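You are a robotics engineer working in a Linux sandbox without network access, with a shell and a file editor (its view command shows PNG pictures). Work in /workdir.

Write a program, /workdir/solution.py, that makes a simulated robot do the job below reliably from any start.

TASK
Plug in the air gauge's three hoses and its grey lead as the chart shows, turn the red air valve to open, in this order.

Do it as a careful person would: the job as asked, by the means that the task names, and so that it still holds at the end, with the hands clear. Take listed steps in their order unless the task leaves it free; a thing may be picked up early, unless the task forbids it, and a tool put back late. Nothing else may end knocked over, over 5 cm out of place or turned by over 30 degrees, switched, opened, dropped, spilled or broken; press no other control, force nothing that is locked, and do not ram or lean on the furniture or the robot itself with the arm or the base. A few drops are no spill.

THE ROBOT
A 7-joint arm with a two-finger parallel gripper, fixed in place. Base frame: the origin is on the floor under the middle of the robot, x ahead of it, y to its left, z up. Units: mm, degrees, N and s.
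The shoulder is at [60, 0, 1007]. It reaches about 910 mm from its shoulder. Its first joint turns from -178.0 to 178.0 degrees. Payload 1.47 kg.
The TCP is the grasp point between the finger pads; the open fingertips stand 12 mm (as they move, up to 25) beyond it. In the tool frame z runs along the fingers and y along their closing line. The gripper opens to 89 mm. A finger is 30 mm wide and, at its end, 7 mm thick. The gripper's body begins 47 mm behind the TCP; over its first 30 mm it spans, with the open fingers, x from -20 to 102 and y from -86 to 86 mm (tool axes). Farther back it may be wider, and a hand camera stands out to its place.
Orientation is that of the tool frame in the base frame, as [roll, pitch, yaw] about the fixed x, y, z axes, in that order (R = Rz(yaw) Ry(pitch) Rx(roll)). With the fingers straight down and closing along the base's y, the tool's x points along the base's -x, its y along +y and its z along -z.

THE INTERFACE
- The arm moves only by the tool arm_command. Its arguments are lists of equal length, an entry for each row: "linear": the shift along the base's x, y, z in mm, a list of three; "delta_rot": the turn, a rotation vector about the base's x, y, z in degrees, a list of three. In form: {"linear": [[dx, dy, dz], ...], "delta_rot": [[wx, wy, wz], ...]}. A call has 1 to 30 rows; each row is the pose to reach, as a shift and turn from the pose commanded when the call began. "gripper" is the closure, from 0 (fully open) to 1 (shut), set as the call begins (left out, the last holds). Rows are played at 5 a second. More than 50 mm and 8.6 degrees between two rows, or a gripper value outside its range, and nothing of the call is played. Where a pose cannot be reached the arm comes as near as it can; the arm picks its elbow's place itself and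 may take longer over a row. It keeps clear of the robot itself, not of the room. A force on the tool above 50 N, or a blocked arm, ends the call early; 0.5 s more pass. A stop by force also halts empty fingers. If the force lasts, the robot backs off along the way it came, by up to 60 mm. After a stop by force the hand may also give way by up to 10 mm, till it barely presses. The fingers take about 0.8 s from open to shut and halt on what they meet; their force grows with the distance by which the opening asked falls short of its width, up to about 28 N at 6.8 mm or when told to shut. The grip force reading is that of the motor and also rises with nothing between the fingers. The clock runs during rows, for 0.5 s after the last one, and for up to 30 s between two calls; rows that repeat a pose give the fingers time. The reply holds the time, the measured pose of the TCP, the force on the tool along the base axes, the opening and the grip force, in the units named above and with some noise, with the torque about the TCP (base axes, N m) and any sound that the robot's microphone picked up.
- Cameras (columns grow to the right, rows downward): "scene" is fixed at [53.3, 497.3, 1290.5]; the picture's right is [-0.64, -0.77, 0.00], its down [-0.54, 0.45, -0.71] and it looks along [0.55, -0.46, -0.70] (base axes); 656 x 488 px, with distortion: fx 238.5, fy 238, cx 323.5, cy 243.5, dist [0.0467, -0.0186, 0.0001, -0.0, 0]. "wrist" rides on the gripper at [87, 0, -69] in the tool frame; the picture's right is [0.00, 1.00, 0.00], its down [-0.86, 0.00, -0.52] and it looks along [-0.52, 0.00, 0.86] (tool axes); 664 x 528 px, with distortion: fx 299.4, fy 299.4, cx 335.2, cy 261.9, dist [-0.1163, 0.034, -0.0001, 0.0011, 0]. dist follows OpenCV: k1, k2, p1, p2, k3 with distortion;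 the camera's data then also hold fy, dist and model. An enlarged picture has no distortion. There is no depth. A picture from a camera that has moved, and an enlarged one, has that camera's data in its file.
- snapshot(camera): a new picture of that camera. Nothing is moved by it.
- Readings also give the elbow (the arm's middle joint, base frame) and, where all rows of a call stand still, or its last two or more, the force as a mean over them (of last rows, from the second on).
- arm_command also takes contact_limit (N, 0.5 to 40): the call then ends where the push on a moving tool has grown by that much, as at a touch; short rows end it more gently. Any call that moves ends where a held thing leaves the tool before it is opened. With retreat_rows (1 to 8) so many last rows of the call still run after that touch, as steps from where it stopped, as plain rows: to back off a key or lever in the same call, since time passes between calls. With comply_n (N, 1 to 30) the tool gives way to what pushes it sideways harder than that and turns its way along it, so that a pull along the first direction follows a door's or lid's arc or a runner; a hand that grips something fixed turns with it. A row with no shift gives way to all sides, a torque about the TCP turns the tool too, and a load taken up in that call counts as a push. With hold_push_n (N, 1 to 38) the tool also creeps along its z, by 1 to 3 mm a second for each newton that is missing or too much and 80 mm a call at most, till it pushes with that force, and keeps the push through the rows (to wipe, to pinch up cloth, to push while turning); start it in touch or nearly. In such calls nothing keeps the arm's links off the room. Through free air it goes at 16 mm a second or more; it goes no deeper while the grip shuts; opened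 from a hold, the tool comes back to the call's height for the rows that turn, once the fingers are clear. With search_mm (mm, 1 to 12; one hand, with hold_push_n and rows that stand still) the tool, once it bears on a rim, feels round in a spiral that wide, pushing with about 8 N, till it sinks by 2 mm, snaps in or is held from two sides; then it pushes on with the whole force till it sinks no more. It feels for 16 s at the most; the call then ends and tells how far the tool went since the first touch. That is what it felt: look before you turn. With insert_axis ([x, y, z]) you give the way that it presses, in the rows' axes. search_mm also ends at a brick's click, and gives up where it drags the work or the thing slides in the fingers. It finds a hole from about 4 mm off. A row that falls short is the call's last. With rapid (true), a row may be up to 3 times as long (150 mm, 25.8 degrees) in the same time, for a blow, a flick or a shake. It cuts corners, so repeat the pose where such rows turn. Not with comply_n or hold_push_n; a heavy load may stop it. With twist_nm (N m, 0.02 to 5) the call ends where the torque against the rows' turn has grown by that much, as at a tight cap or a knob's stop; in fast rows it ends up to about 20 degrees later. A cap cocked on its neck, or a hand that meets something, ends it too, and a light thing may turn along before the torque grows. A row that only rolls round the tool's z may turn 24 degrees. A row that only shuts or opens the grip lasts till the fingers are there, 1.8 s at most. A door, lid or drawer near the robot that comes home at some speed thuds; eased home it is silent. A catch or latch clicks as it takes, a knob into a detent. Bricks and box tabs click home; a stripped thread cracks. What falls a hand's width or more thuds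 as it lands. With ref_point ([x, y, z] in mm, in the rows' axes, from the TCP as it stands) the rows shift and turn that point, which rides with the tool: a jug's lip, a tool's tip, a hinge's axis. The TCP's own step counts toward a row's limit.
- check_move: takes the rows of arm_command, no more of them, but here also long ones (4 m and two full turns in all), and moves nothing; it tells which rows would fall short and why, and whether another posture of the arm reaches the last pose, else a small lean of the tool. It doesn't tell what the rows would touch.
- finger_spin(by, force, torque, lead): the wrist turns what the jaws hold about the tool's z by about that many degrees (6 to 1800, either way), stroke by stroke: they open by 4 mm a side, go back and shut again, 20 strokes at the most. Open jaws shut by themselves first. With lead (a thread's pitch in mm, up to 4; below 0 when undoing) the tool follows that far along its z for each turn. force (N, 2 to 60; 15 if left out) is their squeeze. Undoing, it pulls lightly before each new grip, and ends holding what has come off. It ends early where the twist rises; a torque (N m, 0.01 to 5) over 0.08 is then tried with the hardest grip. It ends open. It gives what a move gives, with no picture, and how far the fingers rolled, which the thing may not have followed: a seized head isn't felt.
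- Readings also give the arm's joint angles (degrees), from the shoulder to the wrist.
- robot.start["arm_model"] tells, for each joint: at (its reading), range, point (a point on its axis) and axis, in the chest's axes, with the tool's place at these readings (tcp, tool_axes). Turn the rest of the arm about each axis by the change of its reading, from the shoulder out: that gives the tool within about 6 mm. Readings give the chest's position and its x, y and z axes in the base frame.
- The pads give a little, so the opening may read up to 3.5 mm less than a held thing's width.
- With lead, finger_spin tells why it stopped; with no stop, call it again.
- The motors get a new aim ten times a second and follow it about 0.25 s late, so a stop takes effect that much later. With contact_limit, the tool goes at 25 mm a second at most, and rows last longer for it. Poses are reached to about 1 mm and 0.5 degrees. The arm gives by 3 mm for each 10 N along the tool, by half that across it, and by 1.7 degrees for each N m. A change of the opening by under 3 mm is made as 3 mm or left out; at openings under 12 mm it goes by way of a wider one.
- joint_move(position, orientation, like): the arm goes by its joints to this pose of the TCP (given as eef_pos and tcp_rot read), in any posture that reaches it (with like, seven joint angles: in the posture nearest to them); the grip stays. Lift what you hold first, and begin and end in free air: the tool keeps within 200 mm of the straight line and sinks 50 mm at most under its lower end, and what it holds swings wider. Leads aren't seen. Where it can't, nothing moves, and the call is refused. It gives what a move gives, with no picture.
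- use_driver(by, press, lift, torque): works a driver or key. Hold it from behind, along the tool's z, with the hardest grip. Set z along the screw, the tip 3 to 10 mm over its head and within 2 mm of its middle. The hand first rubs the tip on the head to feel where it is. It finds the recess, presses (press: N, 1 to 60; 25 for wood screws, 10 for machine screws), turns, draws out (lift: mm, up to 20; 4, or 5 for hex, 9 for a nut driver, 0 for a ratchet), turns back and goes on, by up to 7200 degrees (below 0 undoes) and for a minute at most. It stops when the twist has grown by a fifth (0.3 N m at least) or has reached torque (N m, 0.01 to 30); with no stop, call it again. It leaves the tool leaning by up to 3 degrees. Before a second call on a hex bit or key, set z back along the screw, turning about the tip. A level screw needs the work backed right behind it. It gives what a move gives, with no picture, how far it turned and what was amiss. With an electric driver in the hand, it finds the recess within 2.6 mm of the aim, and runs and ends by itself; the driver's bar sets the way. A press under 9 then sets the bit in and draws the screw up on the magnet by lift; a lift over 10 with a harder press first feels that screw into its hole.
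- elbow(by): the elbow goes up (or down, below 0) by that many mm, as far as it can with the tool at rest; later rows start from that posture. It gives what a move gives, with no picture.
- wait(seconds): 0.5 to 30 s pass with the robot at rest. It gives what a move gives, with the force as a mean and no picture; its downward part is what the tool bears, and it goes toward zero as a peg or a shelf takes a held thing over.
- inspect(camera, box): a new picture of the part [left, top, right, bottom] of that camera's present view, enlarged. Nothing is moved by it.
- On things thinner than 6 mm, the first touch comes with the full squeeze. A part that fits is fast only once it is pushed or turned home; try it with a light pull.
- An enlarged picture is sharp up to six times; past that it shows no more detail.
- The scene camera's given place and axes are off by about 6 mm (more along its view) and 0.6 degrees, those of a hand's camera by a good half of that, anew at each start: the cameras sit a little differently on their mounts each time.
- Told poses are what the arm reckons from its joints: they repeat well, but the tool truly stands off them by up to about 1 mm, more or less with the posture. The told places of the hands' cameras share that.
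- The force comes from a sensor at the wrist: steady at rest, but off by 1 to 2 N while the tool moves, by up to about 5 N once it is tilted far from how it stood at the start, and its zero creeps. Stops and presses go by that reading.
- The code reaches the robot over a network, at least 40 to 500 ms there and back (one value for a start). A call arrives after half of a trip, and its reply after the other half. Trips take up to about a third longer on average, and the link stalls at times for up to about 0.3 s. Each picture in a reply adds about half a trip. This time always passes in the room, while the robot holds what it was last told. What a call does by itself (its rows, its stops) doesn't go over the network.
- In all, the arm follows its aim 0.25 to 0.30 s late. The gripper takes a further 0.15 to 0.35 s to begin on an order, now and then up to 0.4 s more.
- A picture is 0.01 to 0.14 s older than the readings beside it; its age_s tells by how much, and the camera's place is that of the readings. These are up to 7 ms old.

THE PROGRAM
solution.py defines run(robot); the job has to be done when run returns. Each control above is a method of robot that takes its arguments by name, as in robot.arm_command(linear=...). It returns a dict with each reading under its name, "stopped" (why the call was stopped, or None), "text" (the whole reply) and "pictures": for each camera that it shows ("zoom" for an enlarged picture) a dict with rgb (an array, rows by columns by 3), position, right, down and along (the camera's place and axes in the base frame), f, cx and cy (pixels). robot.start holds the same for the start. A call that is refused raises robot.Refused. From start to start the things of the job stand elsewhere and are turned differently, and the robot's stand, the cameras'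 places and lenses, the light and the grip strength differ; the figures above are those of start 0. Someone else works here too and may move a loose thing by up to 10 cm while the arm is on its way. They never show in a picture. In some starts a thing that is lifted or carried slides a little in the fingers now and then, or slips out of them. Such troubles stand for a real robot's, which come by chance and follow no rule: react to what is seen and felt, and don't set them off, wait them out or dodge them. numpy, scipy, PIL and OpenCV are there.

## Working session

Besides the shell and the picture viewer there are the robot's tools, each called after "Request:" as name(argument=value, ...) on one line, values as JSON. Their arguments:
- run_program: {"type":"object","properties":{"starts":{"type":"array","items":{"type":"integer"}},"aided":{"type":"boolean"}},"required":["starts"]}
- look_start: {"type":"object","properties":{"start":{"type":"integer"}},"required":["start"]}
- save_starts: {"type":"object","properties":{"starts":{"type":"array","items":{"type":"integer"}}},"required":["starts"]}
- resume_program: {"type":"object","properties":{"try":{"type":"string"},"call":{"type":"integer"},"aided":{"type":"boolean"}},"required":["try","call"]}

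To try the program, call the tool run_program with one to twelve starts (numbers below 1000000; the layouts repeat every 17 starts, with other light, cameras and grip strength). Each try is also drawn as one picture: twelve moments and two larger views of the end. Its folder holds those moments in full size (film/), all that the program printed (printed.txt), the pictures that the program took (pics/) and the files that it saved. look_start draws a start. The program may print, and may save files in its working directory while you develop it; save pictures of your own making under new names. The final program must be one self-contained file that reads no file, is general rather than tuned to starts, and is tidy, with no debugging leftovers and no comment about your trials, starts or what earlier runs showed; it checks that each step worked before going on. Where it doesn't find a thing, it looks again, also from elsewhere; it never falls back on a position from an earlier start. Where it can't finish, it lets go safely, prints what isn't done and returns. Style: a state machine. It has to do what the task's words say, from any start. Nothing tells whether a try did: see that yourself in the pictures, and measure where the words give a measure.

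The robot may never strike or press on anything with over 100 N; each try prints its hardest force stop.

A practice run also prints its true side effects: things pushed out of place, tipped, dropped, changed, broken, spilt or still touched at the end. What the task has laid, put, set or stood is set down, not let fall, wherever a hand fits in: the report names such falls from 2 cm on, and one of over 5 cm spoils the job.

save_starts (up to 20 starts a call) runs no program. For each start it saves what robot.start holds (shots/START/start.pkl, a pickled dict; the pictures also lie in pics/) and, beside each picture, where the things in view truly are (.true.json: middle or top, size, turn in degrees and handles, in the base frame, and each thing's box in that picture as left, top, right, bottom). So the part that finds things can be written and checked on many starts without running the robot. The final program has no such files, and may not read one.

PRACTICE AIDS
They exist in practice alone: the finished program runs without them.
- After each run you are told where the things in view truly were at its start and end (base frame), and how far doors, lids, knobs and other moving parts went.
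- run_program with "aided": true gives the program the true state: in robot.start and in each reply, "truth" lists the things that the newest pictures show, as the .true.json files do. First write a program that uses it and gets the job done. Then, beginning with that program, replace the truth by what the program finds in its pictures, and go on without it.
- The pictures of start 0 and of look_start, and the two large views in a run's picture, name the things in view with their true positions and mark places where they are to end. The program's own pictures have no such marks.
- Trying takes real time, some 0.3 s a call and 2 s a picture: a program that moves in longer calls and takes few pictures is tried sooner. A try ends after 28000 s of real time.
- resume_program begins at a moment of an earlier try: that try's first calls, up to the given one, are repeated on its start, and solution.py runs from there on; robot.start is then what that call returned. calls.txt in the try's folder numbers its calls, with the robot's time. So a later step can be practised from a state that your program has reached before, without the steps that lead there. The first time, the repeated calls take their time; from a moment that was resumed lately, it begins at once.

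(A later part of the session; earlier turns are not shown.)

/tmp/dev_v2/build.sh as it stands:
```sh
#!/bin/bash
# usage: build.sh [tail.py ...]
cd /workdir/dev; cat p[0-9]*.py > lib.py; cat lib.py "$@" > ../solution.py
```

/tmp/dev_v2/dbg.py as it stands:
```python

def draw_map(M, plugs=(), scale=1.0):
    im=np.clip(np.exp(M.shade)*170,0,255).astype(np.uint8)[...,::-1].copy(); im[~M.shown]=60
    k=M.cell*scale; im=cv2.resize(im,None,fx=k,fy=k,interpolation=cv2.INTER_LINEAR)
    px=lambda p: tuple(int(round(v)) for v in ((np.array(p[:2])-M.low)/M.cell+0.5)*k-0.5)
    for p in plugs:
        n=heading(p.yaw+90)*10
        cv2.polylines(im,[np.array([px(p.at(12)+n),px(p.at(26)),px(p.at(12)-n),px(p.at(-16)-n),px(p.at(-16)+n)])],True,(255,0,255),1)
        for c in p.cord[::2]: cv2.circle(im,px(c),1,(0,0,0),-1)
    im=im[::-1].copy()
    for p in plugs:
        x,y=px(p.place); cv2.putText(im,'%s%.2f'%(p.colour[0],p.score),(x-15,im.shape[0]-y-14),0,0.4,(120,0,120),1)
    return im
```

```bash
cd /workdir && dev/build.sh dbg.py x_full.py && cat dev/p7_job.py
```

```text
# ---------------------------------------------------------------- the job

OVERVIEW_POSES = [((x, -60, 450), (90, 33, 0)) for x in (430, 130)]
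SURVEY_POSES = [((40, -140, 215), (180, 22, -18)), ((140, -100, 215), (90, 24, 0)), ((120, -140, 215), (0, 20, 14)),
                ((480, -140, 215), (0, 22, 18)), ((500, -150, 215), (90, 42, 0)), ((330, -130, 215), (90, 34, 0)),
                ((330, -140, 215), (160, 15, -18))]
LOOK_POSES = [((x, -115, 340), (90, 16, 0)) for x in (-40, 270, 580)]
SPARE_LOOK_POSES = [((x, -60, 300), (90, 20, 0)) for x in (-170, 120, 420, 640)]
# In this order no plug has to be carried past a socket that another cord hangs from.
INNER_ENDS = ('readout B', 'readout KEY', 'readout AIR', 'readout A')
OUTER_ENDS = ('ring gauge IN', 'supply OUT', 'bore gauge IN', 'palm button IN')
CARRY_HEIGHT = 55.0
LANE = -85.0            # y at which a carried plug clears those that are plugged in
HAUL_IN = 160.0         # how far from the bench's edge a hanging cord is brought
PIN_LENGTH = PIN_TIP - BODY_FRONT
PAST_THE_RIM = 4.5      # depth from which a pin is surely in its hole
INWARD = vec(0, 1, 0)
SIDEWAYS = vec(1, 0, 1)
MOST_SEARCHES = 8
MOST_ROUNDS = 45
MOST_TROUBLES = 45


class Hold:
    """How a plug sits in the fingers: its middle in the tool's axes from the fingertips,
    and the tool's angles at which it is level and points at the devices."""

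    def __init__(self, middle, angles):
        self.middle, self.angles = middle, angles

    def pose_for(self, place):
        return place - attitude(*self.angles) @ self.middle, self.angles


class Job:
    """The state machine: each state is a method that returns the next one."""

    def __init__(self, robot):
        self.arm = Arm(robot)
        self.overviews = list(robot.start['pictures'].values())
        self.survey_pictures = []
        self.surveyed = self.touched = self.valve_open = False
        self.socket_error = np.zeros(3)     # where seated plugs were felt to be, from where the pictures put them
        self.bench = None
        self.gaps = {}                      # socket with a plug in it: how far that stands out from home
        self.loose = {}                     # empty socket: the plug that is meant for it
        self.tries = collections.Counter()  # by the kind of chore and its socket
        self.bad_holds = []
        self.plug = self.socket = self.grasp = self.hold = self.lever = None
        self.searches = self.rounds = self.troubles = self.misses = self.valve_turns = 0

    def run(self):
        state = self.find_bench
        while state:
            try:
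                state = state()
            except (Trouble, self.arm.robot.Refused) as trouble:
                print(f'{state.__name__}: {trouble}')
                self.troubles += 1
                state = self.recover if self.troubles < MOST_TROUBLES + 3 else self.report

    # ------------------------------------------------------------ getting the lie of things

    def find_bench(self):
        frame, quality = find_row(self.overviews)
        if quality < 0.65:
            return self.look_round
        self.arm.frame = frame
        return self.look_over

    def look_round(self):
        """Take more pictures of the room, from near the robot."""
        arm = self.arm
        self.searches += 1
        if self.searches > MOST_SEARCHES:
            return self.report
        arm.frame, self.overviews = Frame(), []
        for outward in (0, -40, 0, 40, 80):
            outward += 3 * self.searches
            arm.travel(arm.shoulder + 430 * heading(outward) + 120 * UP, (outward, 40, 0))
            self.overviews.append(arm.picture())
        self.overviews.append(arm.picture('scene'))
        return self.find_bench

    def look_over(self):
        """Place the row better from high up, where an error in its first placing does no harm."""
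        arm, pictures = self.arm, []
        self.searches += 1
        if self.searches > MOST_SEARCHES:
            return self.report
        arm.unfold(vec(200, -140, 320), (90, 20, 0))
        for place, angles in OVERVIEW_POSES:
            arm.aim_camera(vec(*place), angles)
            pictures.append(arm.picture())
        frame, quality = find_row(pictures)
        if quality < 0.65:
            return self.look_round
        ends = grid((0, 550), (0,), (0,))
        change = np.linalg.norm(frame.to_base(ends) - arm.frame.to_base(ends), axis=1).max()
        arm.frame = frame
        return self.survey if change < 40 else self.look_over

    def survey(self):
        """Measure the row of sockets, and the camera's mount with it, from several sides."""
        arm = self.arm
        arm.unfold(vec(200, -160, 220), (90, 10, 0))
        elsewhere = len(self.survey_pictures) * vec(1, -1.5, 1)
        for place, angles in SURVEY_POSES:
            arm.aim_camera(place + elsewhere, angles)
            self.survey_pictures.append(arm.picture())
        frame, mount = arm.frame, arm.mount
        for slack in (30, 6):
            frame, mount, sightings = fit_bench(self.survey_pictures, frame, mount, slack)
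        if sightings < 12:
            return self.look_over
        arm.frame, arm.mount, self.surveyed = frame, mount, True
        return self.look

    def views_from(self, poses):
        arm, views = self.arm, []
        arm.untwist()
        for place, angles in poses[::1 if arm.tip[0] < 270 else -1]:
            arm.aim_camera(vec(*place), angles)
            arm.idle_force = arm.force + arm.rest_force
            views.append(arm.view())
            arm.untwist()
        return views

    def take_stock(self, views):
        """Note what is in the sockets and what lies loose; true if every plug is accounted for."""
        fronts = BenchMap(views, (-60, -200), (610, 0), 1.0, level=SOCKET_HEIGHT)
        gaps = {socket: fronts.seat_gap(socket, colour) for colour, pair in WIRING.items() for socket in pair}
        self.gaps = {socket: gap for socket, gap in gaps.items() if gap is not None}
        self.bench = BenchMap(views, (-380, -300), (920, 110), 1.25, self.gaps)
        self.loose = {}
        for colour, sockets in WIRING.items():
            empty = [socket for socket in sockets if socket not in self.gaps]
            plugs = [p for p in self.bench.plugs(colour) if len(p.cord) > 5][:len(empty)] if empty else []
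            plugs.sort(key=lambda p: p.place[0])
            if len(plugs) < len(empty) and plugs and plugs[0].cord[-1, 0] < plugs[0].place[0]:
                empty = empty[1:]
            self.loose.update({socket: plug.uncurled(socket) for socket, plug in zip(empty, plugs)})
        return len(self.gaps) + len(self.loose) == len(SOCKETS)

    def infer_the_rest(self):
        """Follow the cords of plugs that do not show from their other ends."""
        for colour, sockets in WIRING.items():
            for socket, other in (sockets, sockets[::-1]):
                known = Plug(colour, seat(other), 90) if other in self.gaps else self.loose.get(other)
                if known and socket not in self.gaps and socket not in self.loose:
                    known.cord = self.bench.trace(known)
                    if len(known.cord) > 5:
                        self.loose[socket] = known.far_end().uncurled(socket)

    def look(self):
        self.rounds += 1
        views = self.views_from(LOOK_POSES)
        if not self.take_stock(views) and not self.take_stock(views + self.views_from(SPARE_LOOK_POSES)):
            self.infer_the_rest()
        return self.choose if self.touched else self.touch_bench

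    def touch_bench(self):
        """Feel for the bench top, which tells the height of the sockets better than pictures do."""
        arm, angles = self.arm, vec(90, 9, 0)
        tip = Planner(arm, self.bench, self.gaps).bare_spot() + corner_drop(attitude(*angles), 17) * UP
        arm.travel(tip + 24 * UP, angles, opening=17)
        met = arm.touch_down(tip, beyond=8)
        level = arm.tip[2] - corner_drop(arm.axes, 17)
        if not met or abs(level) > 3.6 + self.troubles:
            raise Trouble('the bench top is not where the pictures put it')
        arm.frame, arm.mount, _ = fit_bench(self.survey_pictures, arm.frame, arm.mount, 6, arm.frame.origin[2] + level)
        self.touched = True
        return self.choose

    # ------------------------------------------------------------ deciding

    @staticmethod
    def partner(socket):
        return next(other for pair in WIRING.values() if socket in pair for other in pair if other != socket)

    def outer_side(self, socket):
        """1 for the right-hand socket of a cord, -1 for its left-hand one."""
        return math.copysign(1, SOCKETS[socket] - SOCKETS[self.partner(socket)])

    def unfinished(self):
        """Sockets with no plug home; one that has been pushed again may seem to stand out a little more."""
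        return [socket for socket in SOCKETS
                if self.gaps.get(socket, PIN_LENGTH) > min(3 + self.tries['push', socket], 4.5)]

    def overshoot(self, socket):
        """How far the inner end of a left-hand hose has to be drawn back to lie before its socket."""
        if socket not in INNER_ENDS[2:] or socket not in self.loose:
            return 0
        beyond = self.loose[socket].place[0] - SOCKETS[socket]
        return beyond if beyond > 28 else 0

    def stubborn(self, socket):
        """How often the plug for this socket has had to be shifted."""
        return self.tries['shift', socket]

    def clutter_borne(self, socket):
        return 25 + 20 * min(self.stubborn(socket), 3)

    def neighbours(self, socket):
        """Sockets of the other loose plugs that lie, with the start of their cords, against the plug for this one."""
        plug = self.loose[socket]
        return [other for other, near in self.loose.items() if near.colour != plug.colour
                and span(np.vstack([near.place, near.cord[:25]]) - plug.at(-10)).min() < 28]

    def has_strayed(self, socket):
        """Whether the plug for this socket lies beyond its cord's plugged end, where other cords would fence it in."""
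        other = self.partner(socket)
        return other in self.gaps and (self.loose[socket].place[0] - SOCKETS[other]) * self.outer_side(socket) < 0

    def place_in_queue(self, socket):
        """Inner ends first, unless their cords would bar the way of others; stubborn plugs wait a while."""
        waiting = (self.tries['pick', socket] + self.tries['shift', socket]) // 6 + 2 * (socket == OUTER_ENDS[-1])
        if socket in OUTER_ENDS:
            if self.has_strayed(socket) and waiting < 3:
                return 0, -1, 0
            return waiting, len(SOCKETS) + OUTER_ENDS.index(socket), 0
        ways = [sorted((plug.place[0], SOCKETS[other])) for other, plug in self.loose.items()
                if other in INNER_ENDS and other != socket]
        return waiting, sum(low - 22 < SOCKETS[socket] < high + 22 for low, high in ways), INNER_ENDS.index(socket)

    def chores(self, planner):
        """What could be done next, the most pressing first: its kind, socket, state and grasp."""
        queue = sorted(self.loose, key=self.place_in_queue)
        plugs = [(socket, self.loose[socket]) for socket in queue]
        for socket, plug in plugs:
            if plug.place[1] < self.bench.edge:
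                yield 'haul', socket, self.haul, planner.grasp_to_shift(plug, -100 * self.outer_side(socket))
        for socket, plug in plugs:
            sags_over = self.partner(socket) in self.gaps and plug.cord[:, 1].min() < self.bench.edge + 8
            if sags_over and self.tries['pick', socket] < 2:
                yield 'pick', socket, self.pick, planner.grasp_to_plug_in(plug, self.clutter_borne(socket))
            if plug.place[1] < self.bench.edge + 35 and self.tries['rescue', socket] < 3:
                yield 'rescue', socket, self.shift, planner.grasp_to_shift(plug)
        for socket, plug in plugs:
            if self.overshoot(self.partner(socket)) and self.tries['pull', socket] < 4:
                yield 'pull', socket, self.shift, planner.grasp_to_shift(plug)
        for socket, plug in plugs[1:]:
            walled_in = plug.place[1] > -45 and np.abs(plug.cord[:25, 0] - SOCKETS[queue[0]]).min() < 55
            if walled_in and self.tries['rescue', socket] < 3:
                yield 'rescue', socket, self.shift, planner.grasp_to_shift(plug)
        for socket, plug in plugs:
            yield 'pick', socket, self.pick, planner.grasp_to_plug_in(plug, self.clutter_borne(socket))
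            if self.stubborn(socket) > self.tries['clear', socket]:
                self.tries['clear', socket] += 1
                for other in self.neighbours(socket):
                    yield 'shift', other, self.shift, planner.grasp_to_shift(self.loose[other])
            yield 'shift', socket, self.shift, planner.grasp_to_shift(plug)

    def choose(self):
        if not self.unfinished():
            return self.report if self.valve_open else self.look_at_valve
        if self.rounds > MOST_ROUNDS or self.troubles > MOST_TROUBLES:
            return self.report
        self.misses = 0
        self.socket = next((socket for socket in self.unfinished() if socket in self.gaps), None)
        if self.socket:
            self.tries['push', self.socket] += 1
            return self.take_in_socket
        for kind, socket, state, grasp in self.chores(Planner(self.arm, self.bench, self.gaps, self.bad_holds)):
            if grasp:
                self.socket, self.plug, self.grasp = socket, grasp.plug, grasp
                self.tries[kind, socket] += 1
                return state
        self.bad_holds.clear()
        self.troubles += 5
        raise Trouble('no plug is to be had')

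    # ------------------------------------------------------------ taking and moving plugs

    def look_closely(self):
        """A map of the planned hold's surroundings, from straight above it."""
        arm, grasp = self.arm, self.grasp
        for yaw in (grasp.angles[0], bearing(grasp.point - arm.shoulder)):
            camera, angles = vec(*grasp.point[:2], 205), vec(yaw, 12, grasp.angles[2] / 2)
            axes = attitude(*angles)
            while clearance(camera + (FINGERTIP - CAMERA + hand_points(30)) @ axes.T).min() < 12:
                camera[2] += 10
            if arm.spare_reach(camera + axes @ (FINGERTIP - CAMERA), axes) > -5:
                break
        arm.aim_camera(camera, angles, grasp.opening)
        if arm.untwist():
            arm.unfold(vec(camera[0], min(camera[1], LANE), 280), (90, 10, 0))
            arm.aim_camera(camera, angles, grasp.opening)
        if np.linalg.norm(arm.tip - camera - axes @ (FINGERTIP - CAMERA)) > 60:
            self.spoil_hold('cannot get over the plug', 40)
        return BenchMap([arm.view()], grasp.point[:2] - 110, grasp.point[:2] + 110, 0.7, self.gaps)

    def spoil_hold(self, reason, radius=12):
        self.bad_holds.append((self.grasp.point, radius))
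        raise Trouble(reason)
< truncated lines 297-345 >
...lifted = vec(*arm.tip[:2], tip[2])
        path = [(lifted, arm.angles), (vec(lifted[0], min(lifted[1], tip[1]), tip[2]), arm.angles), (tip, angles)]
        low, high = sorted((lifted[0], tip[0]))
        may_snag = any(low < SOCKETS[socket] < high for socket in self.gaps)
        if not arm.follow(path, step=25, **({'contact_limit': 15.0} if may_snag else {})):
            raise Trouble('stopped on the way to the socket')
        return self.take_aim

    def take_aim(self):
        """See how the plug sits in the fingers now."""
        arm, hold = self.arm, self.hold
        if not self.holds_plug():
            raise Trouble('the plug has left the fingers')
        fit = EdgeFit(arm.view_of_fingers(), arm.tip, arm.axes, self.plug.colour)
        pose, score = fit.best(hold.middle, hold.angles[1])
        if score < 0.4:
            raise Trouble('cannot make out the plug in the fingers')
        self.hold = Hold(pose[:3], vec(90 - pose[4], pose[3] - 0.5, 0))
        self.lean_to_reach()
        tip, angles = self.hold.pose_for(seat(self.socket))
        hand = tip + hand_points(arm.opening) @ attitude(*angles).T
        if angles[1] > 27 or abs(pose[4]) > 8 or clearance(hand, self.gaps).min() < 0:
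            raise Trouble('the plug sits badly in the fingers')
        return self.enter

    # ------------------------------------------------------------ plugging in

    def pose_at(self, depth):
        """The pose that has the held plug's pin so deep in the socket."""
        return self.hold.pose_for(seat(self.socket) + self.socket_error + (depth - PIN_LENGTH) * INWARD)

    def from_home(self):
        """Where the held plug is, from where it would be if it were home."""
        return self.arm.tip + self.arm.axes @ self.hold.middle - seat(self.socket) - self.socket_error

    def depth(self):
        return self.from_home()[1] + PIN_LENGTH

    def advance(self, by):
        """A step into the socket that gives way sideways and keeps the plug straight."""
        mouth = seat(self.socket) + self.socket_error + BODY_FRONT * INWARD
        self.arm.steer(0.3 * self.arm.force * SIDEWAYS + by * INWARD, self.hold.angles, mouth)

    def ease(self):
        """Give way till the hand presses on nothing."""
        for _ in range(8):
            if np.linalg.norm(self.arm.force) < 2.5:
                break
            self.advance(np.clip(0.4 * self.arm.force[1], -3.5, 3.5))

    def enter(self):
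        """Get the pin past the socket's rim, by feel if it does not go straight in."""
        arm = self.arm
        tip, angles = self.pose_at(-14)
        arm.follow([(vec(tip[0], arm.tip[1] + 15, tip[2] + 6), angles), (tip, angles)], step=15)
        arm.follow([self.pose_at(-9)])
        arm.follow([self.pose_at(-4.5)])
        if self.depth() < -10:
            raise Trouble('the arm does not get to the socket')
        arm.tare()
        arm.heard = ''
        arm.follow([self.pose_at(-3), self.pose_at(8)], step=1.5, contact_limit=7.0)
        arm.nudge()
        for _ in range(4):
            if self.depth() > PAST_THE_RIM or -arm.force[1] > 8:
                break
            self.advance(2.0)
        if self.depth() < PAST_THE_RIM:
            self.ease()
            arm.nudge(rest=3, hold_push_n=10, search_mm=6, insert_axis=(arm.frame.axes @ INWARD).tolist())
            for _ in range(2):
                self.advance(0)
        return self.push_home if self.depth() > PAST_THE_RIM and self.holds_plug() else self.draw_back

    def draw_back(self):
        """Back away from the socket for another try."""
        self.misses += 1
        if self.misses > 2:
            raise Trouble('the pin does not go into the socket')
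        self.leave_socket()
        return self.take_aim

    def leave_socket(self):
        arm = self.arm
        clear = arm.tip - (self.depth() + 10) * INWARD
        arm.follow([(clear, arm.angles)], step=5)
        arm.follow([self.hold.pose_for(vec(SOCKETS[self.socket], LANE, CARRY_HEIGHT))], step=20)

    def push_home(self):
        arm = self.arm
        for _ in range(18):
            if 'snap' in arm.heard or -arm.force[1] > 27 or self.depth() > PIN_LENGTH + 2:
                break
            self.advance(2.5 if -arm.force[1] < 10 else 1.8)
        self.ease()
        if 'snap' in arm.heard or self.depth() > PIN_LENGTH - 2:
            return self.tug
        return self.let_go if self.depth() > 6 or not self.grasp else self.draw_back

    def tug(self):
        """Try the plug with a light pull."""
        arm, error = self.arm, self.from_home()
        start = self.depth()
        for _ in range(8):
            self.advance(-0.9)
            if arm.force[1] > 4 or start - self.depth() > 3:
                break
        if start - self.depth() > 3 and self.misses < 2:
            self.misses += 1
            arm.heard = ''
            return self.push_home
        if self.grasp and 'snap' in arm.heard:
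            self.socket_error += 0.5 * np.clip(error, -3, 3)
        self.ease()
        return self.let_go

    def take_in_socket(self):
        """Take a fresh, straight hold on a plug that is only part of the way in."""
        arm = self.arm
        self.grasp, self.hold = None, Hold(vec(8, 0, -3.5), vec(90, 9, 0))
        self.lean_to_reach()
        tip, angles = self.pose_at(PIN_LENGTH - self.gaps[self.socket])
        arm.travel(tip + 30 * UP, angles, opening=28)
        arm.settle(tip + 30 * UP, angles, within=1.0)
        if arm.touch_down(tip, beyond=0):
            raise Trouble('the fingers came down on something')
        arm.settle(tip, angles)
        arm.tare()
        arm.nudge(rest=4, opening=0)
        if not self.holds_plug():
            raise Trouble(f'the fingers shut to {arm.opening:.1f} mm')
        arm.heard = ''
        return self.push_home

    # ------------------------------------------------------------ putting things down

    def errand(self, places, drawn):
        """Cost of places for the chosen plug, and of drawing its cord's other end along by so much."""
        plug, goal, other = self.plug, SOCKETS[self.socket], self.partner(self.socket)
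        pull = self.overshoot(other)
        cost = np.abs(drawn - pull) / 12 if other in INNER_ENDS and other in self.loose else 0
        if pull:
            lie = {socket: self.loose[socket].cord[:35, 1].mean() for socket in OUTER_ENDS[:2] if socket in self.loose}
            return cost + np.abs(places[:, 1] - (-155 if lie[self.socket] == min(lie.values()) else -55)) / 30
        astray = np.abs(places[:, 0] - goal)
        return (cost + astray / 900 + over(astray, max(abs(plug.place[0] - goal), 20), 30)
                + over(-span(places - plug.place), -np.clip(25 * self.stubborn(self.socket), 30, 90), 6))

    def better_place(self):
        """Shift and turn from the present grasp to where its plug is easy to take."""
        other = self.partner(self.socket)
        far_end = (seat(other) + BOOT_BACK * INWARD if other in self.gaps
                   else self.loose[other].place if other in self.loose else self.plug.cord[-1])
        return Planner(self.arm, self.bench, self.gaps, self.bad_holds).shift_for(self.grasp, far_end, self.errand)

    def sight_hold(self):
        """Bring the planned hold onto its cord, which may arch and shows its true run only from above."""
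        for _ in range(2):
            grasp = self.grasp
            run = self.look_closely().run_near(self.plug.colour, grasp.point, grasp.angles[0], 40 if grasp.arc else 6)
            if run is None:
                self.spoil_hold(f'the {self.plug.colour} cord is no longer where it was')
            point, yaw = run
            if grasp.arc:
                self.grasp = grasp.moved(point, yaw if abs(yaw - grasp.angles[0]) > 10 else grasp.angles[0])
            if span(point - grasp.point) < 10:
                break

    def take_hold(self):
        self.sight_hold()
        grasp = self.grasp
        if clearance(grasp.tip + hand_points(grasp.opening) @ grasp.axes.T, self.gaps).min() < 0:
            self.spoil_hold('no clear hold on the cord')
        self.close_on(grasp)
        if self.arm.opening < 2:
            self.spoil_hold('the fingers shut on nothing')

    def shift(self):
        """Move a plug to a better place on the bench."""
        arm = self.arm
        move, turning = self.better_place()
        self.take_hold()
        lift = (75 if self.stubborn(self.socket) > 2 else 32) * UP
        start, end, angles = arm.tip, arm.tip + move, arm.angles + (turning, 0, 0)
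        off_the_wall = vec(start[0], min(start[1], max(end[1], LANE)), start[2]) if self.gaps else start
        arm.follow([(start + lift, arm.angles), (off_the_wall + lift, arm.angles), (end + lift, angles)], step=18)
        return self.set_down

    def tether(self):
        """Where a hauled cord is rooted, and how far from there the hand can go along the middle of the bench."""
        root = vec(*self.plug.cord[-1, :2], SOCKET_HEIGHT * (self.partner(self.socket) in self.gaps))
        length, across = 0.95 * np.linalg.norm(self.grasp.point - root), self.bench.edge + HAUL_IN - root[1]
        return root, math.sqrt(max(length ** 2 - across ** 2, 80 ** 2))

    def haul(self):
        """Take a cord where it hangs over the bench's edge, and lift it till its plug is in."""
        arm, arc = self.arm, self.grasp.arc
        self.sight_hold()
        point, yaw = self.grasp.point, self.grasp.angles[0]
        slope = heading(yaw)[1]
        if arc and abs(slope) > 0.6:
            along = np.clip((self.bench.edge + 13 - point[1]) / slope, -30, 30)
            self.grasp = self.grasp.moved(point + along * heading(yaw), yaw)
        self.take_hold()
        start, angles, (root, scope) = arm.tip, arm.angles, self.tether()
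        rise = min(scope, arc + 80 - root[2], 240 - root[2])
        leeway = math.sqrt(scope ** 2 - rise ** 2)
        top = vec(root[0] + np.clip(start[0] - root[0], -leeway, leeway), self.bench.edge + HAUL_IN, root[2] + rise)
        arm.follow([(start + (top - start) * (0.4, 0.4, 0.65), angles), (top, angles)], contact_limit=7.0)
        return self.lay_in

    def lay_in(self):
        """Lay a hauled cord along the bench; if its plug has landed, in a hairpin bend that leaves it there."""
        arm, top, (root, scope) = self.arm, self.arm.tip, self.tether()
        side = -self.outer_side(self.socket)
        landed = top[2] < self.grasp.arc + 45
        end = vec(root[0] + 0.9 * side * scope if landed else top[0], self.bench.edge + HAUL_IN, 35)
        to_the_plug = self.grasp.angles[0] + 180 * (heading(self.grasp.angles[0])[1] > 0)
        yaw, outward = arm.angles[0] + wrap(90 - 80 * side - to_the_plug), bearing(end - arm.shoulder)
        turned = vec(np.clip(yaw, outward - 148, outward + 148), 0, 0)
        arm.follow([(top + (end - top) * part, turned) for part in ((0.25, 1, 0.14), (0.7, 1, 0.45), 1)], step=14)
        return self.set_down

    def put_down(self):
        """Lay the held plug on a free part of the bench, near where it came from."""
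        arm = self.arm
        if abs(self.from_home()[0]) < 10 and self.depth() > -20:
            self.leave_socket()
        move, turning = self.better_place()
        angles = vec(self.grasp.angles[0] + turning, np.clip(self.hold.angles[1], 5, 15), 0)
        self.hold = None
        arm.follow([(vec(*(self.grasp.point + move)[:2], CARRY_HEIGHT), angles)], step=22)
        return self.set_down

    def set_down(self):
        """Lower what is held onto the bench, wherever the hand has got to."""
        arm = self.arm
        tip = vec(*arm.tip[:2], corner_drop(arm.axes, arm.opening) + 1.5)
        if arm.tip[2] > tip[2] + 40:
            arm.follow([(tip + 30 * UP, arm.angles)], step=16)
        arm.touch_down(tip, beyond=0)
        return self.let_go

    def let_go(self):
        arm = self.arm
        self.hold = None
        if arm.shut:
            arm.nudge(rest=3, opening=max(arm.opening + 12, 18))
        if arm.tip[2] < TRAVEL_HEIGHT + 20:
            clear = arm.tip - 20 * arm.axes[:, 2]
            arm.follow([(clear, arm.angles)])
            roomy = clearance(clear + hand_points(50) @ arm.axes.T, self.gaps).min() > 25
            arm.follow([(vec(*clear[:2], TRAVEL_HEIGHT + 40), arm.angles)], step=25, opening=50 if roomy else None)
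        return self.shake_off if np.linalg.norm(arm.load) > 4 else self.look

    def shake_off(self):
        """Slacken a cord that is caught round a finger, till it slips off."""
        arm = self.arm
        for opening in (12, 50, 12):
            slack = arm.tip + 40 * arm.load / np.linalg.norm(arm.load)
            slack[1] = min(slack[1], -70)
            arm.follow([(vec(*slack[:2], 90), arm.angles)], step=20, opening=opening)
            arm.follow([(vec(*slack[:2], TRAVEL_HEIGHT + 90), arm.angles)], contact_limit=6.0)
            if np.linalg.norm(arm.load) < 4:
                break
        return self.look

    def recover(self):
        if not self.surveyed:
            return self.find_bench
        return self.put_down if self.hold and self.grasp and self.arm.opening > 2 else self.let_go

    # ------------------------------------------------------------ the valve

    def look_at_valve(self):
        arm = self.arm
        for place in ((0, 85, 270), (-40, 60, 250)):
            arm.travel(vec(*arm.tip[:2], max(arm.tip[2], 150)), arm.angles)
            arm.aim_camera(vec(*place), (90, 25, 0), 40)
            self.lever = find_lever(arm.view())
            if self.lever is not None:
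                break
        else:
            raise Trouble('the valve does not show')
        self.valve_open = abs(self.lever - VALVE_OPEN) < 5
        if self.valve_open:
            return self.look
        self.valve_turns += 1
        return self.turn_valve if self.valve_turns < 5 else self.report

    def turn_valve(self):
        arm, tip = self.arm, VALVE - 8 * UP
        start, end = vec(self.lever, 15, 0), vec(VALVE_OPEN + 2, 15, 0)
        arm.follow([(tip + 50 * UP, start), (tip + 24 * UP, start)], opening=40)
        if arm.touch_down(tip, beyond=0):
            raise Trouble('the fingers came down on the valve')
        arm.nudge(rest=5, opening=0)
        if arm.opening < 6:
            raise Trouble('the fingers missed the lever')
        arm.follow([(arm.tip, start + (end - start) * k / 20) for k in range(1, 21)], twist_nm=0.8)
        arm.nudge(rest=4, opening=40)
        arm.follow([(arm.tip + 60 * UP, arm.angles)])
        return self.look_at_valve

    # ------------------------------------------------------------ the end

    def report(self):
        for socket in self.unfinished():
            print(f'not done: no plug is home in {socket}')
        print('all is plugged in and the air is on' if self.valve_open and not self.unfinished()
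              else 'not done: the air valve is not open' if not self.valve_open else 'the air is on')


def run(robot):
    Job(robot).run()
```

```bash
cd /workdir && sed -n 292,350p dev/p7_job.py; cat dev/mkres.py dev/x_full.py; sed -n 205,218p runs/034_start128/calls.txt | cut -c1-200
```

```text
        return BenchMap([arm.view()], grasp.point[:2] - 110, grasp.point[:2] + 110, 0.7, self.gaps)

    def spoil_hold(self, reason, radius=12):
        self.bad_holds.append((self.grasp.point, radius))
        raise Trouble(reason)

    def close_on(self, grasp):
        """Come down on the bench round a plug or cord and shut the fingers."""
        arm, over = self.arm, grasp.tip + 24 * UP
        height = arm.tip[2] if abs(arm.angles[0] - grasp.angles[0]) > 35 else 60
        path = [(grasp.tip + height * UP, grasp.angles), (over, grasp.angles)]
        if not arm.reaches(path + [(grasp.tip, grasp.angles)]):
            self.spoil_hold('the hold is out of reach', 40)
        if not arm.follow(path, opening=grasp.opening):
            self.spoil_hold('stopped on the way down')
        arm.settle(over, grasp.angles, within=1.0)
        if np.linalg.norm(arm.tip - over) > 3 or np.abs(arm.angles - grasp.angles).max() > 3:
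            self.spoil_hold('the hand does not get to the hold', 40)
        arm.touch_down(grasp.tip)
        if arm.tip[2] - corner_drop(arm.axes, grasp.opening) > 7:
            self.spoil_hold('the fingers came down on something')
        arm.nudge(rest=4, opening=0)

    def holds_plug(self):
        return PLUG_WIDTHS[0] < self.arm.opening < PLUG_WIDTHS[1]

    def pick(self):
        arm = self.arm
        close = self.look_closely()
        found = [p for p in close.plugs(self.plug.colour) if np.linalg.norm(p.place - self.plug.place) < 30]
        if not found:
            raise Trouble(f'the {self.plug.colour} plug is no longer where it was')
        self.plug = found[0].uncurled(self.socket)
        self.grasp = (Planner(arm, close, self.gaps).grasp_to_plug_in(self.plug, self.clutter_borne(self.socket) + 20)
                      or self.spoil_hold('no clear hold on the plug'))
        self.close_on(self.grasp)
        if not self.holds_plug():
            raise Trouble(f'the fingers shut to {arm.opening:.1f} mm')
        self.hold = Hold(arm.axes.T @ (self.plug.place - arm.tip) * (1, 0, 1), vec(90, arm.angles[1], 0))
        return self.carry

    def lean_to_reach(self):
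        """Roll the hold until the arm reaches the socket with it."""
        for roll in (0, -5, -10, -15, -20, -25):
            self.hold.angles[2] = roll
            tip, angles = self.hold.pose_for(seat(self.socket) + 6 * INWARD)
            if self.arm.spare_reach(tip, attitude(*angles)) > 22:
                break

    def carry(self):
        arm = self.arm
        self.lean_to_reach()
        tip, angles = self.hold.pose_for(vec(SOCKETS[self.socket], LANE, CARRY_HEIGHT))
        lifted = vec(*arm.tip[:2], tip[2])
        path = [(lifted, arm.angles), (vec(lifted[0], min(lifted[1], tip[1]), tip[2]), arm.angles), (tip, angles)]
        low, high = sorted((lifted[0], tip[0]))
        may_snag = any(low < SOCKETS[socket] < high for socket in self.gaps)
        if not arm.follow(path, step=25, **({'contact_limit': 15.0} if may_snag else {})):
            raise Trouble('stopped on the way to the socket')
# usage: mkres.py RUN CALL  -> writes dev/x_res.py (RESUME hook with that run's frame)
import sys,pickle,base64,re,numpy as np
d=sys.argv[1]; D=pickle.load(open(d+'/data.pkl','rb')); i=[x for x in D if x['n']<=int(sys.argv[2])][-1]
s=int(re.search(r'start(\d+)',d).group(1))%17; st=pickle.load(open(f'/workdir/shots/{s}/start.pkl','rb'))
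keep={k:st[k] for k in ('arm_model','chest position','chest axes')}
body=sys.argv[3] if len(sys.argv)>3 else 'job.find_bench=lambda: job.let_go; job.find_bench.__name__="x"; job.run()'
open('/workdir/dev/x_res.py','w').write(f'''
_KEEP={keep!r}
_run=run
def run(robot):
    robot.start.update({{k:v for k,v in _KEEP.items() if k not in robot.start}})
    robot.start['pictures']=robot.snapshot(camera='wrist')['pictures']
    _run(robot)
def RESUME(job):
    job.arm.frame=Frame({i['frame'][0].tolist()},{float(i['frame'][1])}); job.arm.mount=np.array({i['mount'].tolist()}); job.surveyed=job.touched=True
    {body}
''')

import pickle
MOST_ROUNDS=26
_LOG=open('log.txt','w'); _DATA=[]
def _w(*a): print(*a,file=_LOG,flush=True)
def _f(x,n=1): return '['+' '.join(('%.'+str(n)+'f')%v for v in x)+']'
class _Spy:
    def __init__(s,robot): s._r=robot; s.start=robot.start; s.Refused=robot.Refused; s.job=None; s.n=0; s.truth=robot.start.get('truth'); s.state=''
    def __getattr__(s,name):
        f=getattr(s._r,name)
        def call(**k):
            r=f(**k); s.n+=1
            if r.get('pictures'):
                s.truth=r.get('truth'); j=s.job; a=j.arm
                info=dict(n=s.n,state=s.state,truth=s.truth,frame=(a.frame.origin,a.frame.yaw),mount=a.mount,tip=a.tip,axes=a.axes,opening=a.opening,held=j.hold.middle if j.hold else None,socket=j.socket,colour=j.plug.colour if j.plug else None,plugged=dict(j.gaps),shoulder=a.shoulder)
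                _DATA.append(info); pickle.dump(_DATA,open('data.pkl','wb'))
            return r
        return call
_note=Arm.note
def _note2(self,reply):
    r=_note(self,reply); j=self.robot.job
    ex=[l[:70]+(l[70:120] if 'reach' in l else '') for l in reply['text'].splitlines() if 'short' in l or 'heard' in l]
    _w('  #%d t%.0f'%(self.robot.n,reply['t']),_f(self.tip),_f(self.angles),'F',_f(self.force),'w',self.opening,('d %.1f e %s T %s'%(j.depth(),_f(j.from_home()[[0,2]]),_f(self.frame.axes.T@reply['torque'],2)) if j and j.hold and j.socket and j.depth()>-16 else ''),'J',_f(reply['joint angles'],0),(reply['stopped'] or '')[:60],*ex)
    return r
Arm.note=_note2
_best=EdgeFit.best
def _best2(self,m,p):
    r=_best(self,m,p); _w('   fit',_f(r[0]),round(r[1],2),'guess',_f(m),round(p,1)); return r
EdgeFit.best=_best2
def _wrapstate(name):
    f=getattr(Job,name)
    def g(self):
        spy=self.arm.robot; spy.state=name; gr=self.grasp
        _w('==',name,*([self.socket,self.plug.colour,_f(self.plug.place[:2],0),round(self.plug.yaw),'arc',gr.arc,_f(gr.angles,0),'open',gr.opening,'clutter',round(gr.clutter)] if name in('pick','shift','carry','haul') else [self.socket] if name=='take_in_socket' else []))
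        try: r=f(self)
        except Exception as e: _w('!! TROUBLE',name,e); raise
        if name=='look' and self.bench is not None:
            im=draw_map(self.bench,self.loose.values(),0.5); cv2.putText(im,'#%d'%spy.n,(4,14),0,0.5,(255,255,255),1)
            for c,pair in WIRING.items():
                for s in pair:
                    if s in self.gaps: cv2.circle(im,(int((SOCKETS[s]+380)*.5),48),4,{'blue':(255,80,0),'red':(0,0,255),'yellow':(0,220,255),'grey':(200,200,200)}[c],-1 if self.gaps[s]<3 else 1)
            cv2.imwrite('map%02d.png'%self.rounds,im); _w('   edge',self.bench.edge,'gaps',_f(self.gaps.values()),{s:(_f(p.place[:2],0),round(p.yaw),round(float(p.score),2)) for s,p in self.loose.items()})
        if name=='tug': _w('   socket_error',_f(self.socket_error))
        if name=='look_at_valve': _w('   lever',self.lever)
        if name=='touch_bench': _w('   frame',_f(self.arm.frame.origin),round(self.arm.frame.yaw,2),_f(self.arm.mount,2))
        return r
    g.__name__=name; setattr(Job,name,g)
for _n in 'find_bench look_round look_over survey look touch_bench choose pick carry take_aim enter draw_back push_home tug take_in_socket shift put_down set_down let_go recover shake_off lay_in haul look_at_valve turn_valve report'.split():
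    if hasattr(Job,_n): _wrapstate(_n)
_sf=Planner.shift_for
def _sf2(self,g,far,e):
    r=_sf(self,g,far,e); _w('   move',_f(r[0][:2],0),r[1],'expect',_f(follow_hand(g,r[0][None],np.array([r[1]]))[0][0,:2],0)); return r
Planner.shift_for=_sf2
def run(robot):
    spy=_Spy(robot); job=Job(spy); spy.job=job
    if 'RESUME' in globals(): RESUME(job)
    else: job.run()
205 333.6 s arm_command
206 333.7 s inspect
207 336.5 s arm_command
208 337.5 s arm_command
209 338.5 s arm_command
210 339.7 s arm_command
211 342.6 s arm_command
212 343.8 s arm_command
213 345.0 s arm_command
214 346.2 s arm_command
215 347.5 s arm_command
216 348.7 s arm_command
217 349.9 s arm_command
218 351.1 s arm_command
```

```bash
cd /workdir && cat dev/p1_geom.py dev/p5_arm.py
```

```text
"""Connect the air gauge as its chart shows, then open the air valve.

Lengths are in mm and angles in degrees.  The bench frame has its origin on the
bench top under the supply's socket, x to the right along the row of devices,
y from their fronts backwards and z up.
"""
import collections
import itertools
import math

import cv2
import numpy as np
from scipy import ndimage
from scipy.optimize import least_squares, minimize
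from scipy.spatial.transform import Rotation

UP = np.array([0.0, 0.0, 1.0])


# ---------------------------------------------------------------- geometry

def vec(*values):
    return np.array(values, float)


def turn(axis, degrees):
    return Rotation.from_euler(axis, degrees, degrees=True).as_matrix()


def from_rotvec(degrees):
    return Rotation.from_rotvec(degrees, degrees=True).as_matrix()


def to_rotvec(matrix):
    return Rotation.from_matrix(matrix).as_rotvec(degrees=True)


def heading(degrees):
    return vec(math.cos(math.radians(degrees)), math.sin(math.radians(degrees)), 0)


def headings(degrees):
    return np.c_[np.cos(np.radians(degrees)), np.sin(np.radians(degrees)), np.zeros(len(degrees))]


def span(v):
    """Level length of a vector, or of each of many."""
    return np.hypot(v[..., 0], v[..., 1])


def bearing(v):
    return math.degrees(math.atan2(v[1], v[0]))


def wrap(degrees):
    return (degrees + 180.0) % 360.0 - 180.0


def attitude(yaw, pitch=0.0, roll=0.0):
    """Tool axes with the camera's side towards yaw.  Pitch points the fingers that
    way; roll, about the level line along yaw, points them to its left."""
    return turn('z', yaw) @ turn('x', roll) @ turn('y', -pitch) @ np.diag([1.0, -1.0, -1.0])


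def grid(*axes):
    return np.stack(np.meshgrid(*axes, indexing='ij'), -1).reshape(-1, len(axes)).astype(float)


class Frame:
    """An upright frame placed in the robot's base frame."""

    def __init__(self, origin=(0, 0, 0), yaw=0.0):
        self.origin, self.yaw, self.axes = np.array(origin, float), yaw, turn('z', yaw)

    def to_base(self, p):
        return np.asarray(p, float) @ self.axes.T + self.origin

    def from_base(self, p):
        return (np.asarray(p, float) - self.origin) @ self.axes


class View:
    """A picture with its camera, placed in a frame and corrected for its mount."""

    def __init__(self, picture, frame=None, mount=None):
        frame = frame or Frame()
        mount = np.zeros(6) if mount is None else mount
        self.picture, self.rgb = picture, picture['rgb']
        axes = np.array([picture['right'], picture['down'], picture['along']], float).T
        self.place = frame.from_base(np.asarray(picture['position']) + axes @ mount[:3])
        self.axes = frame.axes.T @ axes @ from_rotvec(mount[3:])
        self.focal = vec(picture['f'], picture.get('fy', picture['f']))
        self.centre = vec(picture['cx'], picture['cy'])
        self.dist = np.array(picture.get('dist', np.zeros(5)), float)

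    def project(self, points):
        """Pixels of points; far outside the picture for those that it cannot show."""
        c = (np.asarray(points, float) - self.place) @ self.axes
        depth = np.maximum(c[..., 2], 1e-3)
        x, y = c[..., 0] / depth, c[..., 1] / depth
        hidden = x * x + y * y > 3.5
        x, y = np.where(hidden, 0, x), np.where(hidden, 0, y)
        k1, k2, p1, p2, k3 = self.dist
        r2 = x * x + y * y
        radial = 1 + r2 * (k1 + r2 * (k2 + r2 * k3))
        pixels = np.stack([x * radial + 2 * p1 * x * y + p2 * (r2 + 2 * x * x),
                           y * radial + p1 * (r2 + 2 * y * y) + 2 * p2 * x * y], -1)
        return np.where(hidden[..., None], -1e4, pixels * self.focal + self.centre)

    def rays(self, pixels):
        matrix = np.array([[self.focal[0], 0, self.centre[0]],
                           [0, self.focal[1], self.centre[1]], [0, 0, 1]])
        flat = cv2.undistortPointsIter(np.array(pixels, float).reshape(-1, 1, 2), matrix, self.dist,
                                       None, None, (3, 30, 1e-8)).reshape(-1, 2)
        return np.c_[flat, np.ones(len(flat))] @ self.axes.T

    def on_plane(self, pixels, axis, level):
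        rays = self.rays(pixels)
        return self.place + rays * ((level - self.place[axis]) / rays[:, axis])[:, None]

    def shows(self, points, border=0):
        u, v = np.moveaxis(self.project(points), -1, 0)
        rows, columns = self.rgb.shape[:2]
        return (u >= border) & (v >= border) & (u <= columns - 1 - border) & (v <= rows - 1 - border)

    def sample(self, image, points):
        """The image's values at a rows x columns array of points; 0 outside."""
        pixels = self.project(points).astype(np.float32)
        return cv2.remap(image, pixels[..., 0], pixels[..., 1], cv2.INTER_LINEAR)

    def outline(self, points):
        """Mask of the convex body with these corners."""
        mask = np.zeros(self.rgb.shape[:2], np.uint8)
        pixels = self.project(points)
        pixels = pixels[pixels[:, 0] > -9e3]
        if len(pixels) > 2:
            cv2.fillConvexPoly(mask, cv2.convexHull(np.round(pixels * 8).astype(np.int32)), 1, shift=3)
        return mask > 0


def sheet(origin, across, down, columns, rows):
    """A rows x columns array of points on a plane."""
    return (np.asarray(origin, float) + np.arange(columns)[None, :, None] * np.asarray(across, float)
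            + np.arange(rows)[:, None, None] * np.asarray(down, float))


def ramp(x, low, high):
    return np.clip((x - low) / (high - low), 0, 1).astype(np.float32)


def over(x, limit, scale):
    """By how many times the scale x exceeds a limit."""
    return np.maximum(x - limit, 0) / scale


def blur(image, sigma):
    return cv2.GaussianBlur(np.asarray(image, np.float32), (0, 0), sigma)


# ---------------------------------------------------------------- the arm

FINGERTIP = vec(0, 0, 25)       # tool frame, with the fingers nearly shut
CAMERA = vec(87, 0, -69)
FULL_OPENING = 89.0
TRAVEL_HEIGHT = 110.0


class Trouble(Exception):
    """A step did not do what it should."""


class Arm:
    """The robot, spoken to in the bench frame.  A pose is the place of the point
    between the fingertips with the yaw, pitch and roll of attitude()."""

    def __init__(self, robot):
        self.robot, self.reading, self.heard = robot, robot.start, ''
        self.frame, self.mount = Frame(), np.zeros(6)
        self.rest_force, self.idle_force, self.shut = np.zeros(3), np.zeros(3), False
        model = robot.start['arm_model']
        _, shoulder, _, elbow, _, wrist, flange = np.array(model['point'])
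        self.shoulder_in_base = np.array(robot.start['chest position']) + shoulder @ robot.start['chest axes']
        self.stretch = np.linalg.norm(elbow - shoulder) + np.linalg.norm(wrist - elbow)
        self.hand_length = abs((model['tcp'] - wrist) @ model['axis'][6]) + FINGERTIP[2]
        self.wrist_offset = np.linalg.norm(np.cross(flange - wrist, model['axis'][6]))

    @property
    def shoulder(self):
        return self.frame.from_base(self.shoulder_in_base)

    @property
    def axes(self):
        return self.frame.axes.T @ Rotation.from_euler('xyz', self.reading['tcp_rot'], degrees=True).as_matrix()

    @property
    def tip(self):
        return self.frame.from_base(self.reading['eef_pos']) + self.axes @ FINGERTIP

    @property
    def angles(self):
        yaw, roll, pitch = Rotation.from_matrix(self.axes @ np.diag([1, -1, -1])).as_euler('ZXY', degrees=True)
        return vec(self.unwind(yaw, self.tip), -pitch, roll)

    @property
    def opening(self):
        return self.reading['width']

    @property
    def force(self):
        """The force on the hand, over that at the last tare."""
        return self.frame.axes.T @ self.reading.get('mean force', self.reading['wrist_force']) - self.rest_force

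    @property
    def load(self):
        """The force on the hand, over that on the empty hand in free air."""
        return self.force + self.rest_force - self.idle_force

    def spare_reach(self, tip, axes):
        """By how much the arm could still stretch at this pose."""
        wrist = tip - self.hand_length * axes[:, 2] - self.shoulder
        along = wrist @ axes[:, 2]
        return self.stretch - math.hypot(along, np.linalg.norm(wrist - along * axes[:, 2]) - self.wrist_offset)

    def unwind(self, yaw, place):
        """The same yaw, counted as the wrist's last joint has to reach it there."""
        outward = bearing(place - self.shoulder)
        return outward + wrap(yaw - outward)

    def note(self, reply):
        self.reading = reply
        self.heard += ' '.join(line for line in reply['text'].splitlines() if 'heard' in line)
        return reply

    def rows(self, poses):
        tcp, axes = self.tip - self.axes @ FINGERTIP, self.axes
        turned = [(tip, attitude(*angles)) for tip, angles in poses]
        return {'linear': [(self.frame.axes @ (tip - to @ FINGERTIP - tcp)).tolist() for tip, to in turned],
                'delta_rot': [(self.frame.axes @ to_rotvec(to @ axes.T)).tolist() for _, to in turned]}

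    def reaches(self, poses):
        return 'would fall short' not in self.robot.check_move(**self.rows(poses))

    def command(self, rows, opening=None, **options):
        if opening is not None:
            self.shut = opening == 0
            options['gripper'] = float(np.clip(1 - opening / FULL_OPENING, 0, 1))
        return self.note(self.robot.arm_command(**rows, **options))

    def follow(self, poses, step=42.0, opening=None, **options):
        """Pass through the poses in straight lines; true unless something stopped the arm."""
        path, (tip, angles) = [], (self.tip, self.angles)
        for to_tip, to_angles in poses:
            to_tip, to_angles = np.array(to_tip, float), np.array(to_angles, float)
            count = math.ceil(max(np.linalg.norm(to_tip - tip) / step, np.linalg.norm(to_angles - angles) / 7, 1))
            path += [(tip + (to_tip - tip) * k / count, angles + (to_angles - angles) * k / count)
                     for k in range(1, count + 1)]
            tip, angles = to_tip, to_angles
        path.append(path[-1])
        while path:
            count = 1
            while count < min(len(path), 30) and np.linalg.norm(path[count][1] - self.angles) < 150:
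                count += 1
            part, path = path[:count], path[count:]
            if self.command(self.rows(part), opening, **options)['stopped']:
                return False
            if path and np.linalg.norm(self.tip - part[-1][0]) > 6:
                return False
        return True

    def travel(self, tip, angles, opening=None, height=TRAVEL_HEIGHT):
        """Go to a pose over everything that is in front of the devices."""
        tip = np.array(tip, float)
        angles = vec(self.unwind(angles[0], tip), *angles[1:])
        poses = []
        if self.tip[2] < height - 5:
            poses.append((vec(*self.tip[:2], height), self.angles))
        if tip[2] < height:
            poses.append((vec(*tip[:2], height), angles))
        return self.follow(poses + [(tip, angles)], opening=opening) and np.linalg.norm(self.tip - tip) < 6

    def slide(self, shifts, opening=None, **options):
        """Move the arm's aim through these shifts from where it is now."""
        linear = (np.array(shifts, float) @ self.frame.axes.T).tolist()
        return self.command({'linear': linear, 'delta_rot': [[0, 0, 0]] * len(linear)}, opening, **options)

    def nudge(self, shift=(0, 0, 0), rest=2, opening=None, **options):
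        return self.slide([shift] * (1 + rest), opening, **options)

    def steer(self, shift, angles, about):
        """Shift the arm's aim, and turn it about a point by most of what the tool lacks of these angles."""
        lack = np.clip(0.7 * to_rotvec(attitude(*angles) @ self.axes.T), -2, 2)
        linear, turning, lever = (self.frame.axes @ v for v in (shift, lack, about - self.tip + self.axes @ FINGERTIP))
        self.command({'linear': [linear.tolist()] * 3, 'delta_rot': [turning.tolist()] * 3}, ref_point=lever.tolist())

    def touch_down(self, tip, beyond=5.0):
        """Sink on this place till the hand meets something."""
        self.tare()
        aside, height = (tip - self.tip) * (1, 1, 0), self.tip[2] - tip[2]
        depths = *np.arange(4, height - 7, 4), *np.arange(max(height - 6.5, 1), height + beyond, 1.5)
        return bool(self.slide([aside - depth * UP for depth in depths], contact_limit=3.0)['stopped'])

    def tare(self):
        if 'mean force' not in self.reading:
            self.nudge()
        self.rest_force = self.rest_force + self.force

    def settle(self, tip, angles, within=0.5):
        for _ in range(3):
            if np.linalg.norm(self.tip - tip) < within and np.abs(self.angles - angles).max() < 0.7:
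                break
            self.follow([(tip, angles)])

    def untwist(self):
        """Get the arm out of a wound-up posture, high up where its upper arm stands upright; true if it had to."""
        joints = self.reading['joint angles']
        if abs(joints[0]) < 140 and abs(joints[2]) < 70 and abs(joints[4]) < 90 and joints[5] > 0:
            return False
        outward = bearing(vec(250, 0, 0) - self.shoulder)
        pose = vec(*self.shoulder[:2], 300) + 420 * heading(outward), (outward, 0, 0)
        self.follow([(vec(*self.tip[:2], max(self.tip[2], 220)), self.angles), pose])
        self.note(self.robot.elbow(by=200))
        self.unfold(*pose)
        return True

    def unfold(self, tip, angles):
        """Go to a pose by the joints, ending with the elbow up and the wrist unwound; failing that, straight."""
        axes = attitude(*angles)
        place = self.frame.to_base(tip - axes @ FINGERTIP)
        outward = bearing(place - self.shoulder_in_base)
        try:
            self.note(self.robot.joint_move(
                position=place.tolist(),
                orientation=Rotation.from_matrix(self.frame.axes @ axes).as_euler('xyz', degrees=True).tolist(),
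                like=[outward, 0, 0, 100, 0, 90, wrap(outward - self.frame.yaw - angles[0])]))
        except self.robot.Refused:
            self.travel(tip, angles)

    def picture(self, camera='wrist'):
        return dict(self.robot.snapshot(camera=camera)['pictures'][camera], opening=self.opening)

    def view(self, picture=None):
        return View(picture or self.picture(), self.frame, self.mount)

    def view_of_fingers(self):
        """An enlarged view of what is between the fingertips."""
        column, row = View(self.robot.start['pictures']['wrist']).centre
        box = [round(edge) for edge in (column - 100, row - 45, column + 100, row + 140)]
        return self.view(self.robot.inspect(camera='wrist', box=box)['pictures']['zoom'])

    def aim_camera(self, place, angles, opening=FULL_OPENING):
        return self.travel(place + attitude(*angles) @ (FINGERTIP - CAMERA), angles, opening)
```

```bash
cd /workdir && grep -n -E '#20[5-9] |#21[0-9] |#22[0-2] ' runs/034_start128/log.txt | cut -c1-200; python3 dev/mkres.py runs/034_start128 213 'global MOST_ROUNDS; MOST_ROUNDS=1; job.arm.shut=True; job.find_bench=lambda: job.let_go; job.find_bench.__name__="x"; job.run()'; dev/build.sh dbg.py x_full.py x_res.py
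```

```text
223:  #205 t334 [192.2 -91.7 49.6] [90.1 9.0 -0.3] F [0.1 0.0 0.4] w 16.8  J [57 14 14 131 -1 27 -20] 
227:  #207 t336 [190.9 -46.5 35.1] [90.2 8.8 0.3] F [0.1 -0.1 0.1] w 16.4 d -14.0 e [-0.0 -0.1] T [-0.02 0.04 0.00] J [62 22 11 121 -2 29 -17] 
228:  #208 t338 [191.5 -41.1 34.9] [90.2 8.6 -0.2] F [0.1 0.2 0.2] w 16.4 d -8.6 e [0.5 -0.3] T [-0.06 0.06 0.00] J [62 23 10 120 -3 30 -16] 
229:  #209 t338 [190.0 -37.3 35.3] [90.6 9.2 0.1] F [-0.2 -0.1 0.1] w 16.4 d -4.8 e [-0.9 0.1] T [-0.01 0.01 -0.02] J [62 23 11 119 -2 29 -17] 
230:  #210 t340 [190.0 -37.4 35.2] [90.6 9.2 0.1] F [-0.2 -0.1 0.2] w 16.4 d -4.9 e [-0.9 0.0] T [-0.01 0.01 -0.02] J [62 23 11 119 -2 29 -17] 
231:  #211 t343 [191.2 -28.5 35.3] [90.6 8.3 -0.1] F [0.0 -1.6 1.9] w 16.4 d 4.0 e [0.2 0.1] T [-0.07 0.02 -0.01] J [63 25 10 116 -3 31 -16] stopped in row 11: the force on the tool changed by as much
232:  #212 t344 [191.2 -28.5 35.3] [90.6 8.3 -0.1] F [0.0 -1.9 1.5] w 16.4 d 4.0 e [0.2 0.1] T [-0.09 0.02 0.00] J [63 25 10 116 -3 31 -16] 
233:  #213 t345 [191.1 -27.8 35.1] [90.6 8.6 -0.2] F [-0.1 -4.4 1.4] w 16.4 d 4.6 e [0.2 -0.1] T [-0.09 0.01 0.00] J [63 25 10 116 -4 31 -16] 
235:  #214 t346 [190.8 -24.7 35.4] [90.5 8.5 0.3] F [-0.3 -2.8 -0.6] w 16.4 d 7.8 e [-0.1 0.2] T [-0.14 0.03 0.00] J [63 26 11 116 -3 32 -16] 
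236:  #215 t348 [190.7 -23.7 35.3] [90.2 8.8 0.2] F [-0.6 -8.1 2.6] w 16.4 d 8.8 e [-0.2 0.1] T [-0.08 0.10 0.02] J [63 26 10 116 -3 31 -16] 
237:  #216 t349 [190.7 -23.1 35.2] [90.2 8.6 0.2] F [-0.3 -11.5 3.0] w 16.4 d 9.4 e [-0.2 -0.0] T [-0.09 0.12 0.03] J [63 26 10 115 -3 31 -16] 
238:  #217 t350 [190.9 -22.6 35.2] [90.4 8.6 -0.3] F [-0.9 -13.3 2.5] w 16.4 d 9.8 e [-0.1 0.0] T [-0.19 0.11 0.04] J [63 26 10 115 -4 31 -15] 
239:  #218 t351 [190.7 -22.3 35.2] [90.4 8.7 0.0] F [-0.5 -15.5 3.4] w 16.4 d 10.2 e [-0.3 0.0] T [-0.20 0.11 0.02] J [63 26 10 115 -3 31 -16] 
240:  #219 t352 [190.6 -22.0 35.3] [90.3 8.5 0.0] F [0.0 -17.3 3.2] w 16.4 d 10.5 e [-0.3 0.1] T [-0.23 0.09 0.00] J [63 26 10 115 -4 32 -15] 
241:  #220 t354 [190.8 -17.9 35.3] [90.3 8.6 0.0] F [0.0 -12.3 -0.3] w 16.4 d 14.6 e [-0.1 0.1] T [-0.31 0.08 -0.04] J [63 26 10 114 -4 32 -15]  heard: snap
242:  #221 t355 [190.9 -17.8 35.0] [90.4 9.3 -0.2] F [1.5 -4.2 -3.9] w 16.4 d 14.6 e [-0.1 -0.2] T [-0.33 0.06 -0.09] J [63 26 10 115 -4 30 -15] 
243:  #222 t356 [190.7 -17.9 35.0] [90.3 9.4 0.1] F [1.9 -1.5 -5.8] w 16.4 d 14.5 e [-0.2 -0.2] T [-0.31 0.02 -0.05] J [63 26 10 115 -3 30 -16] 
```

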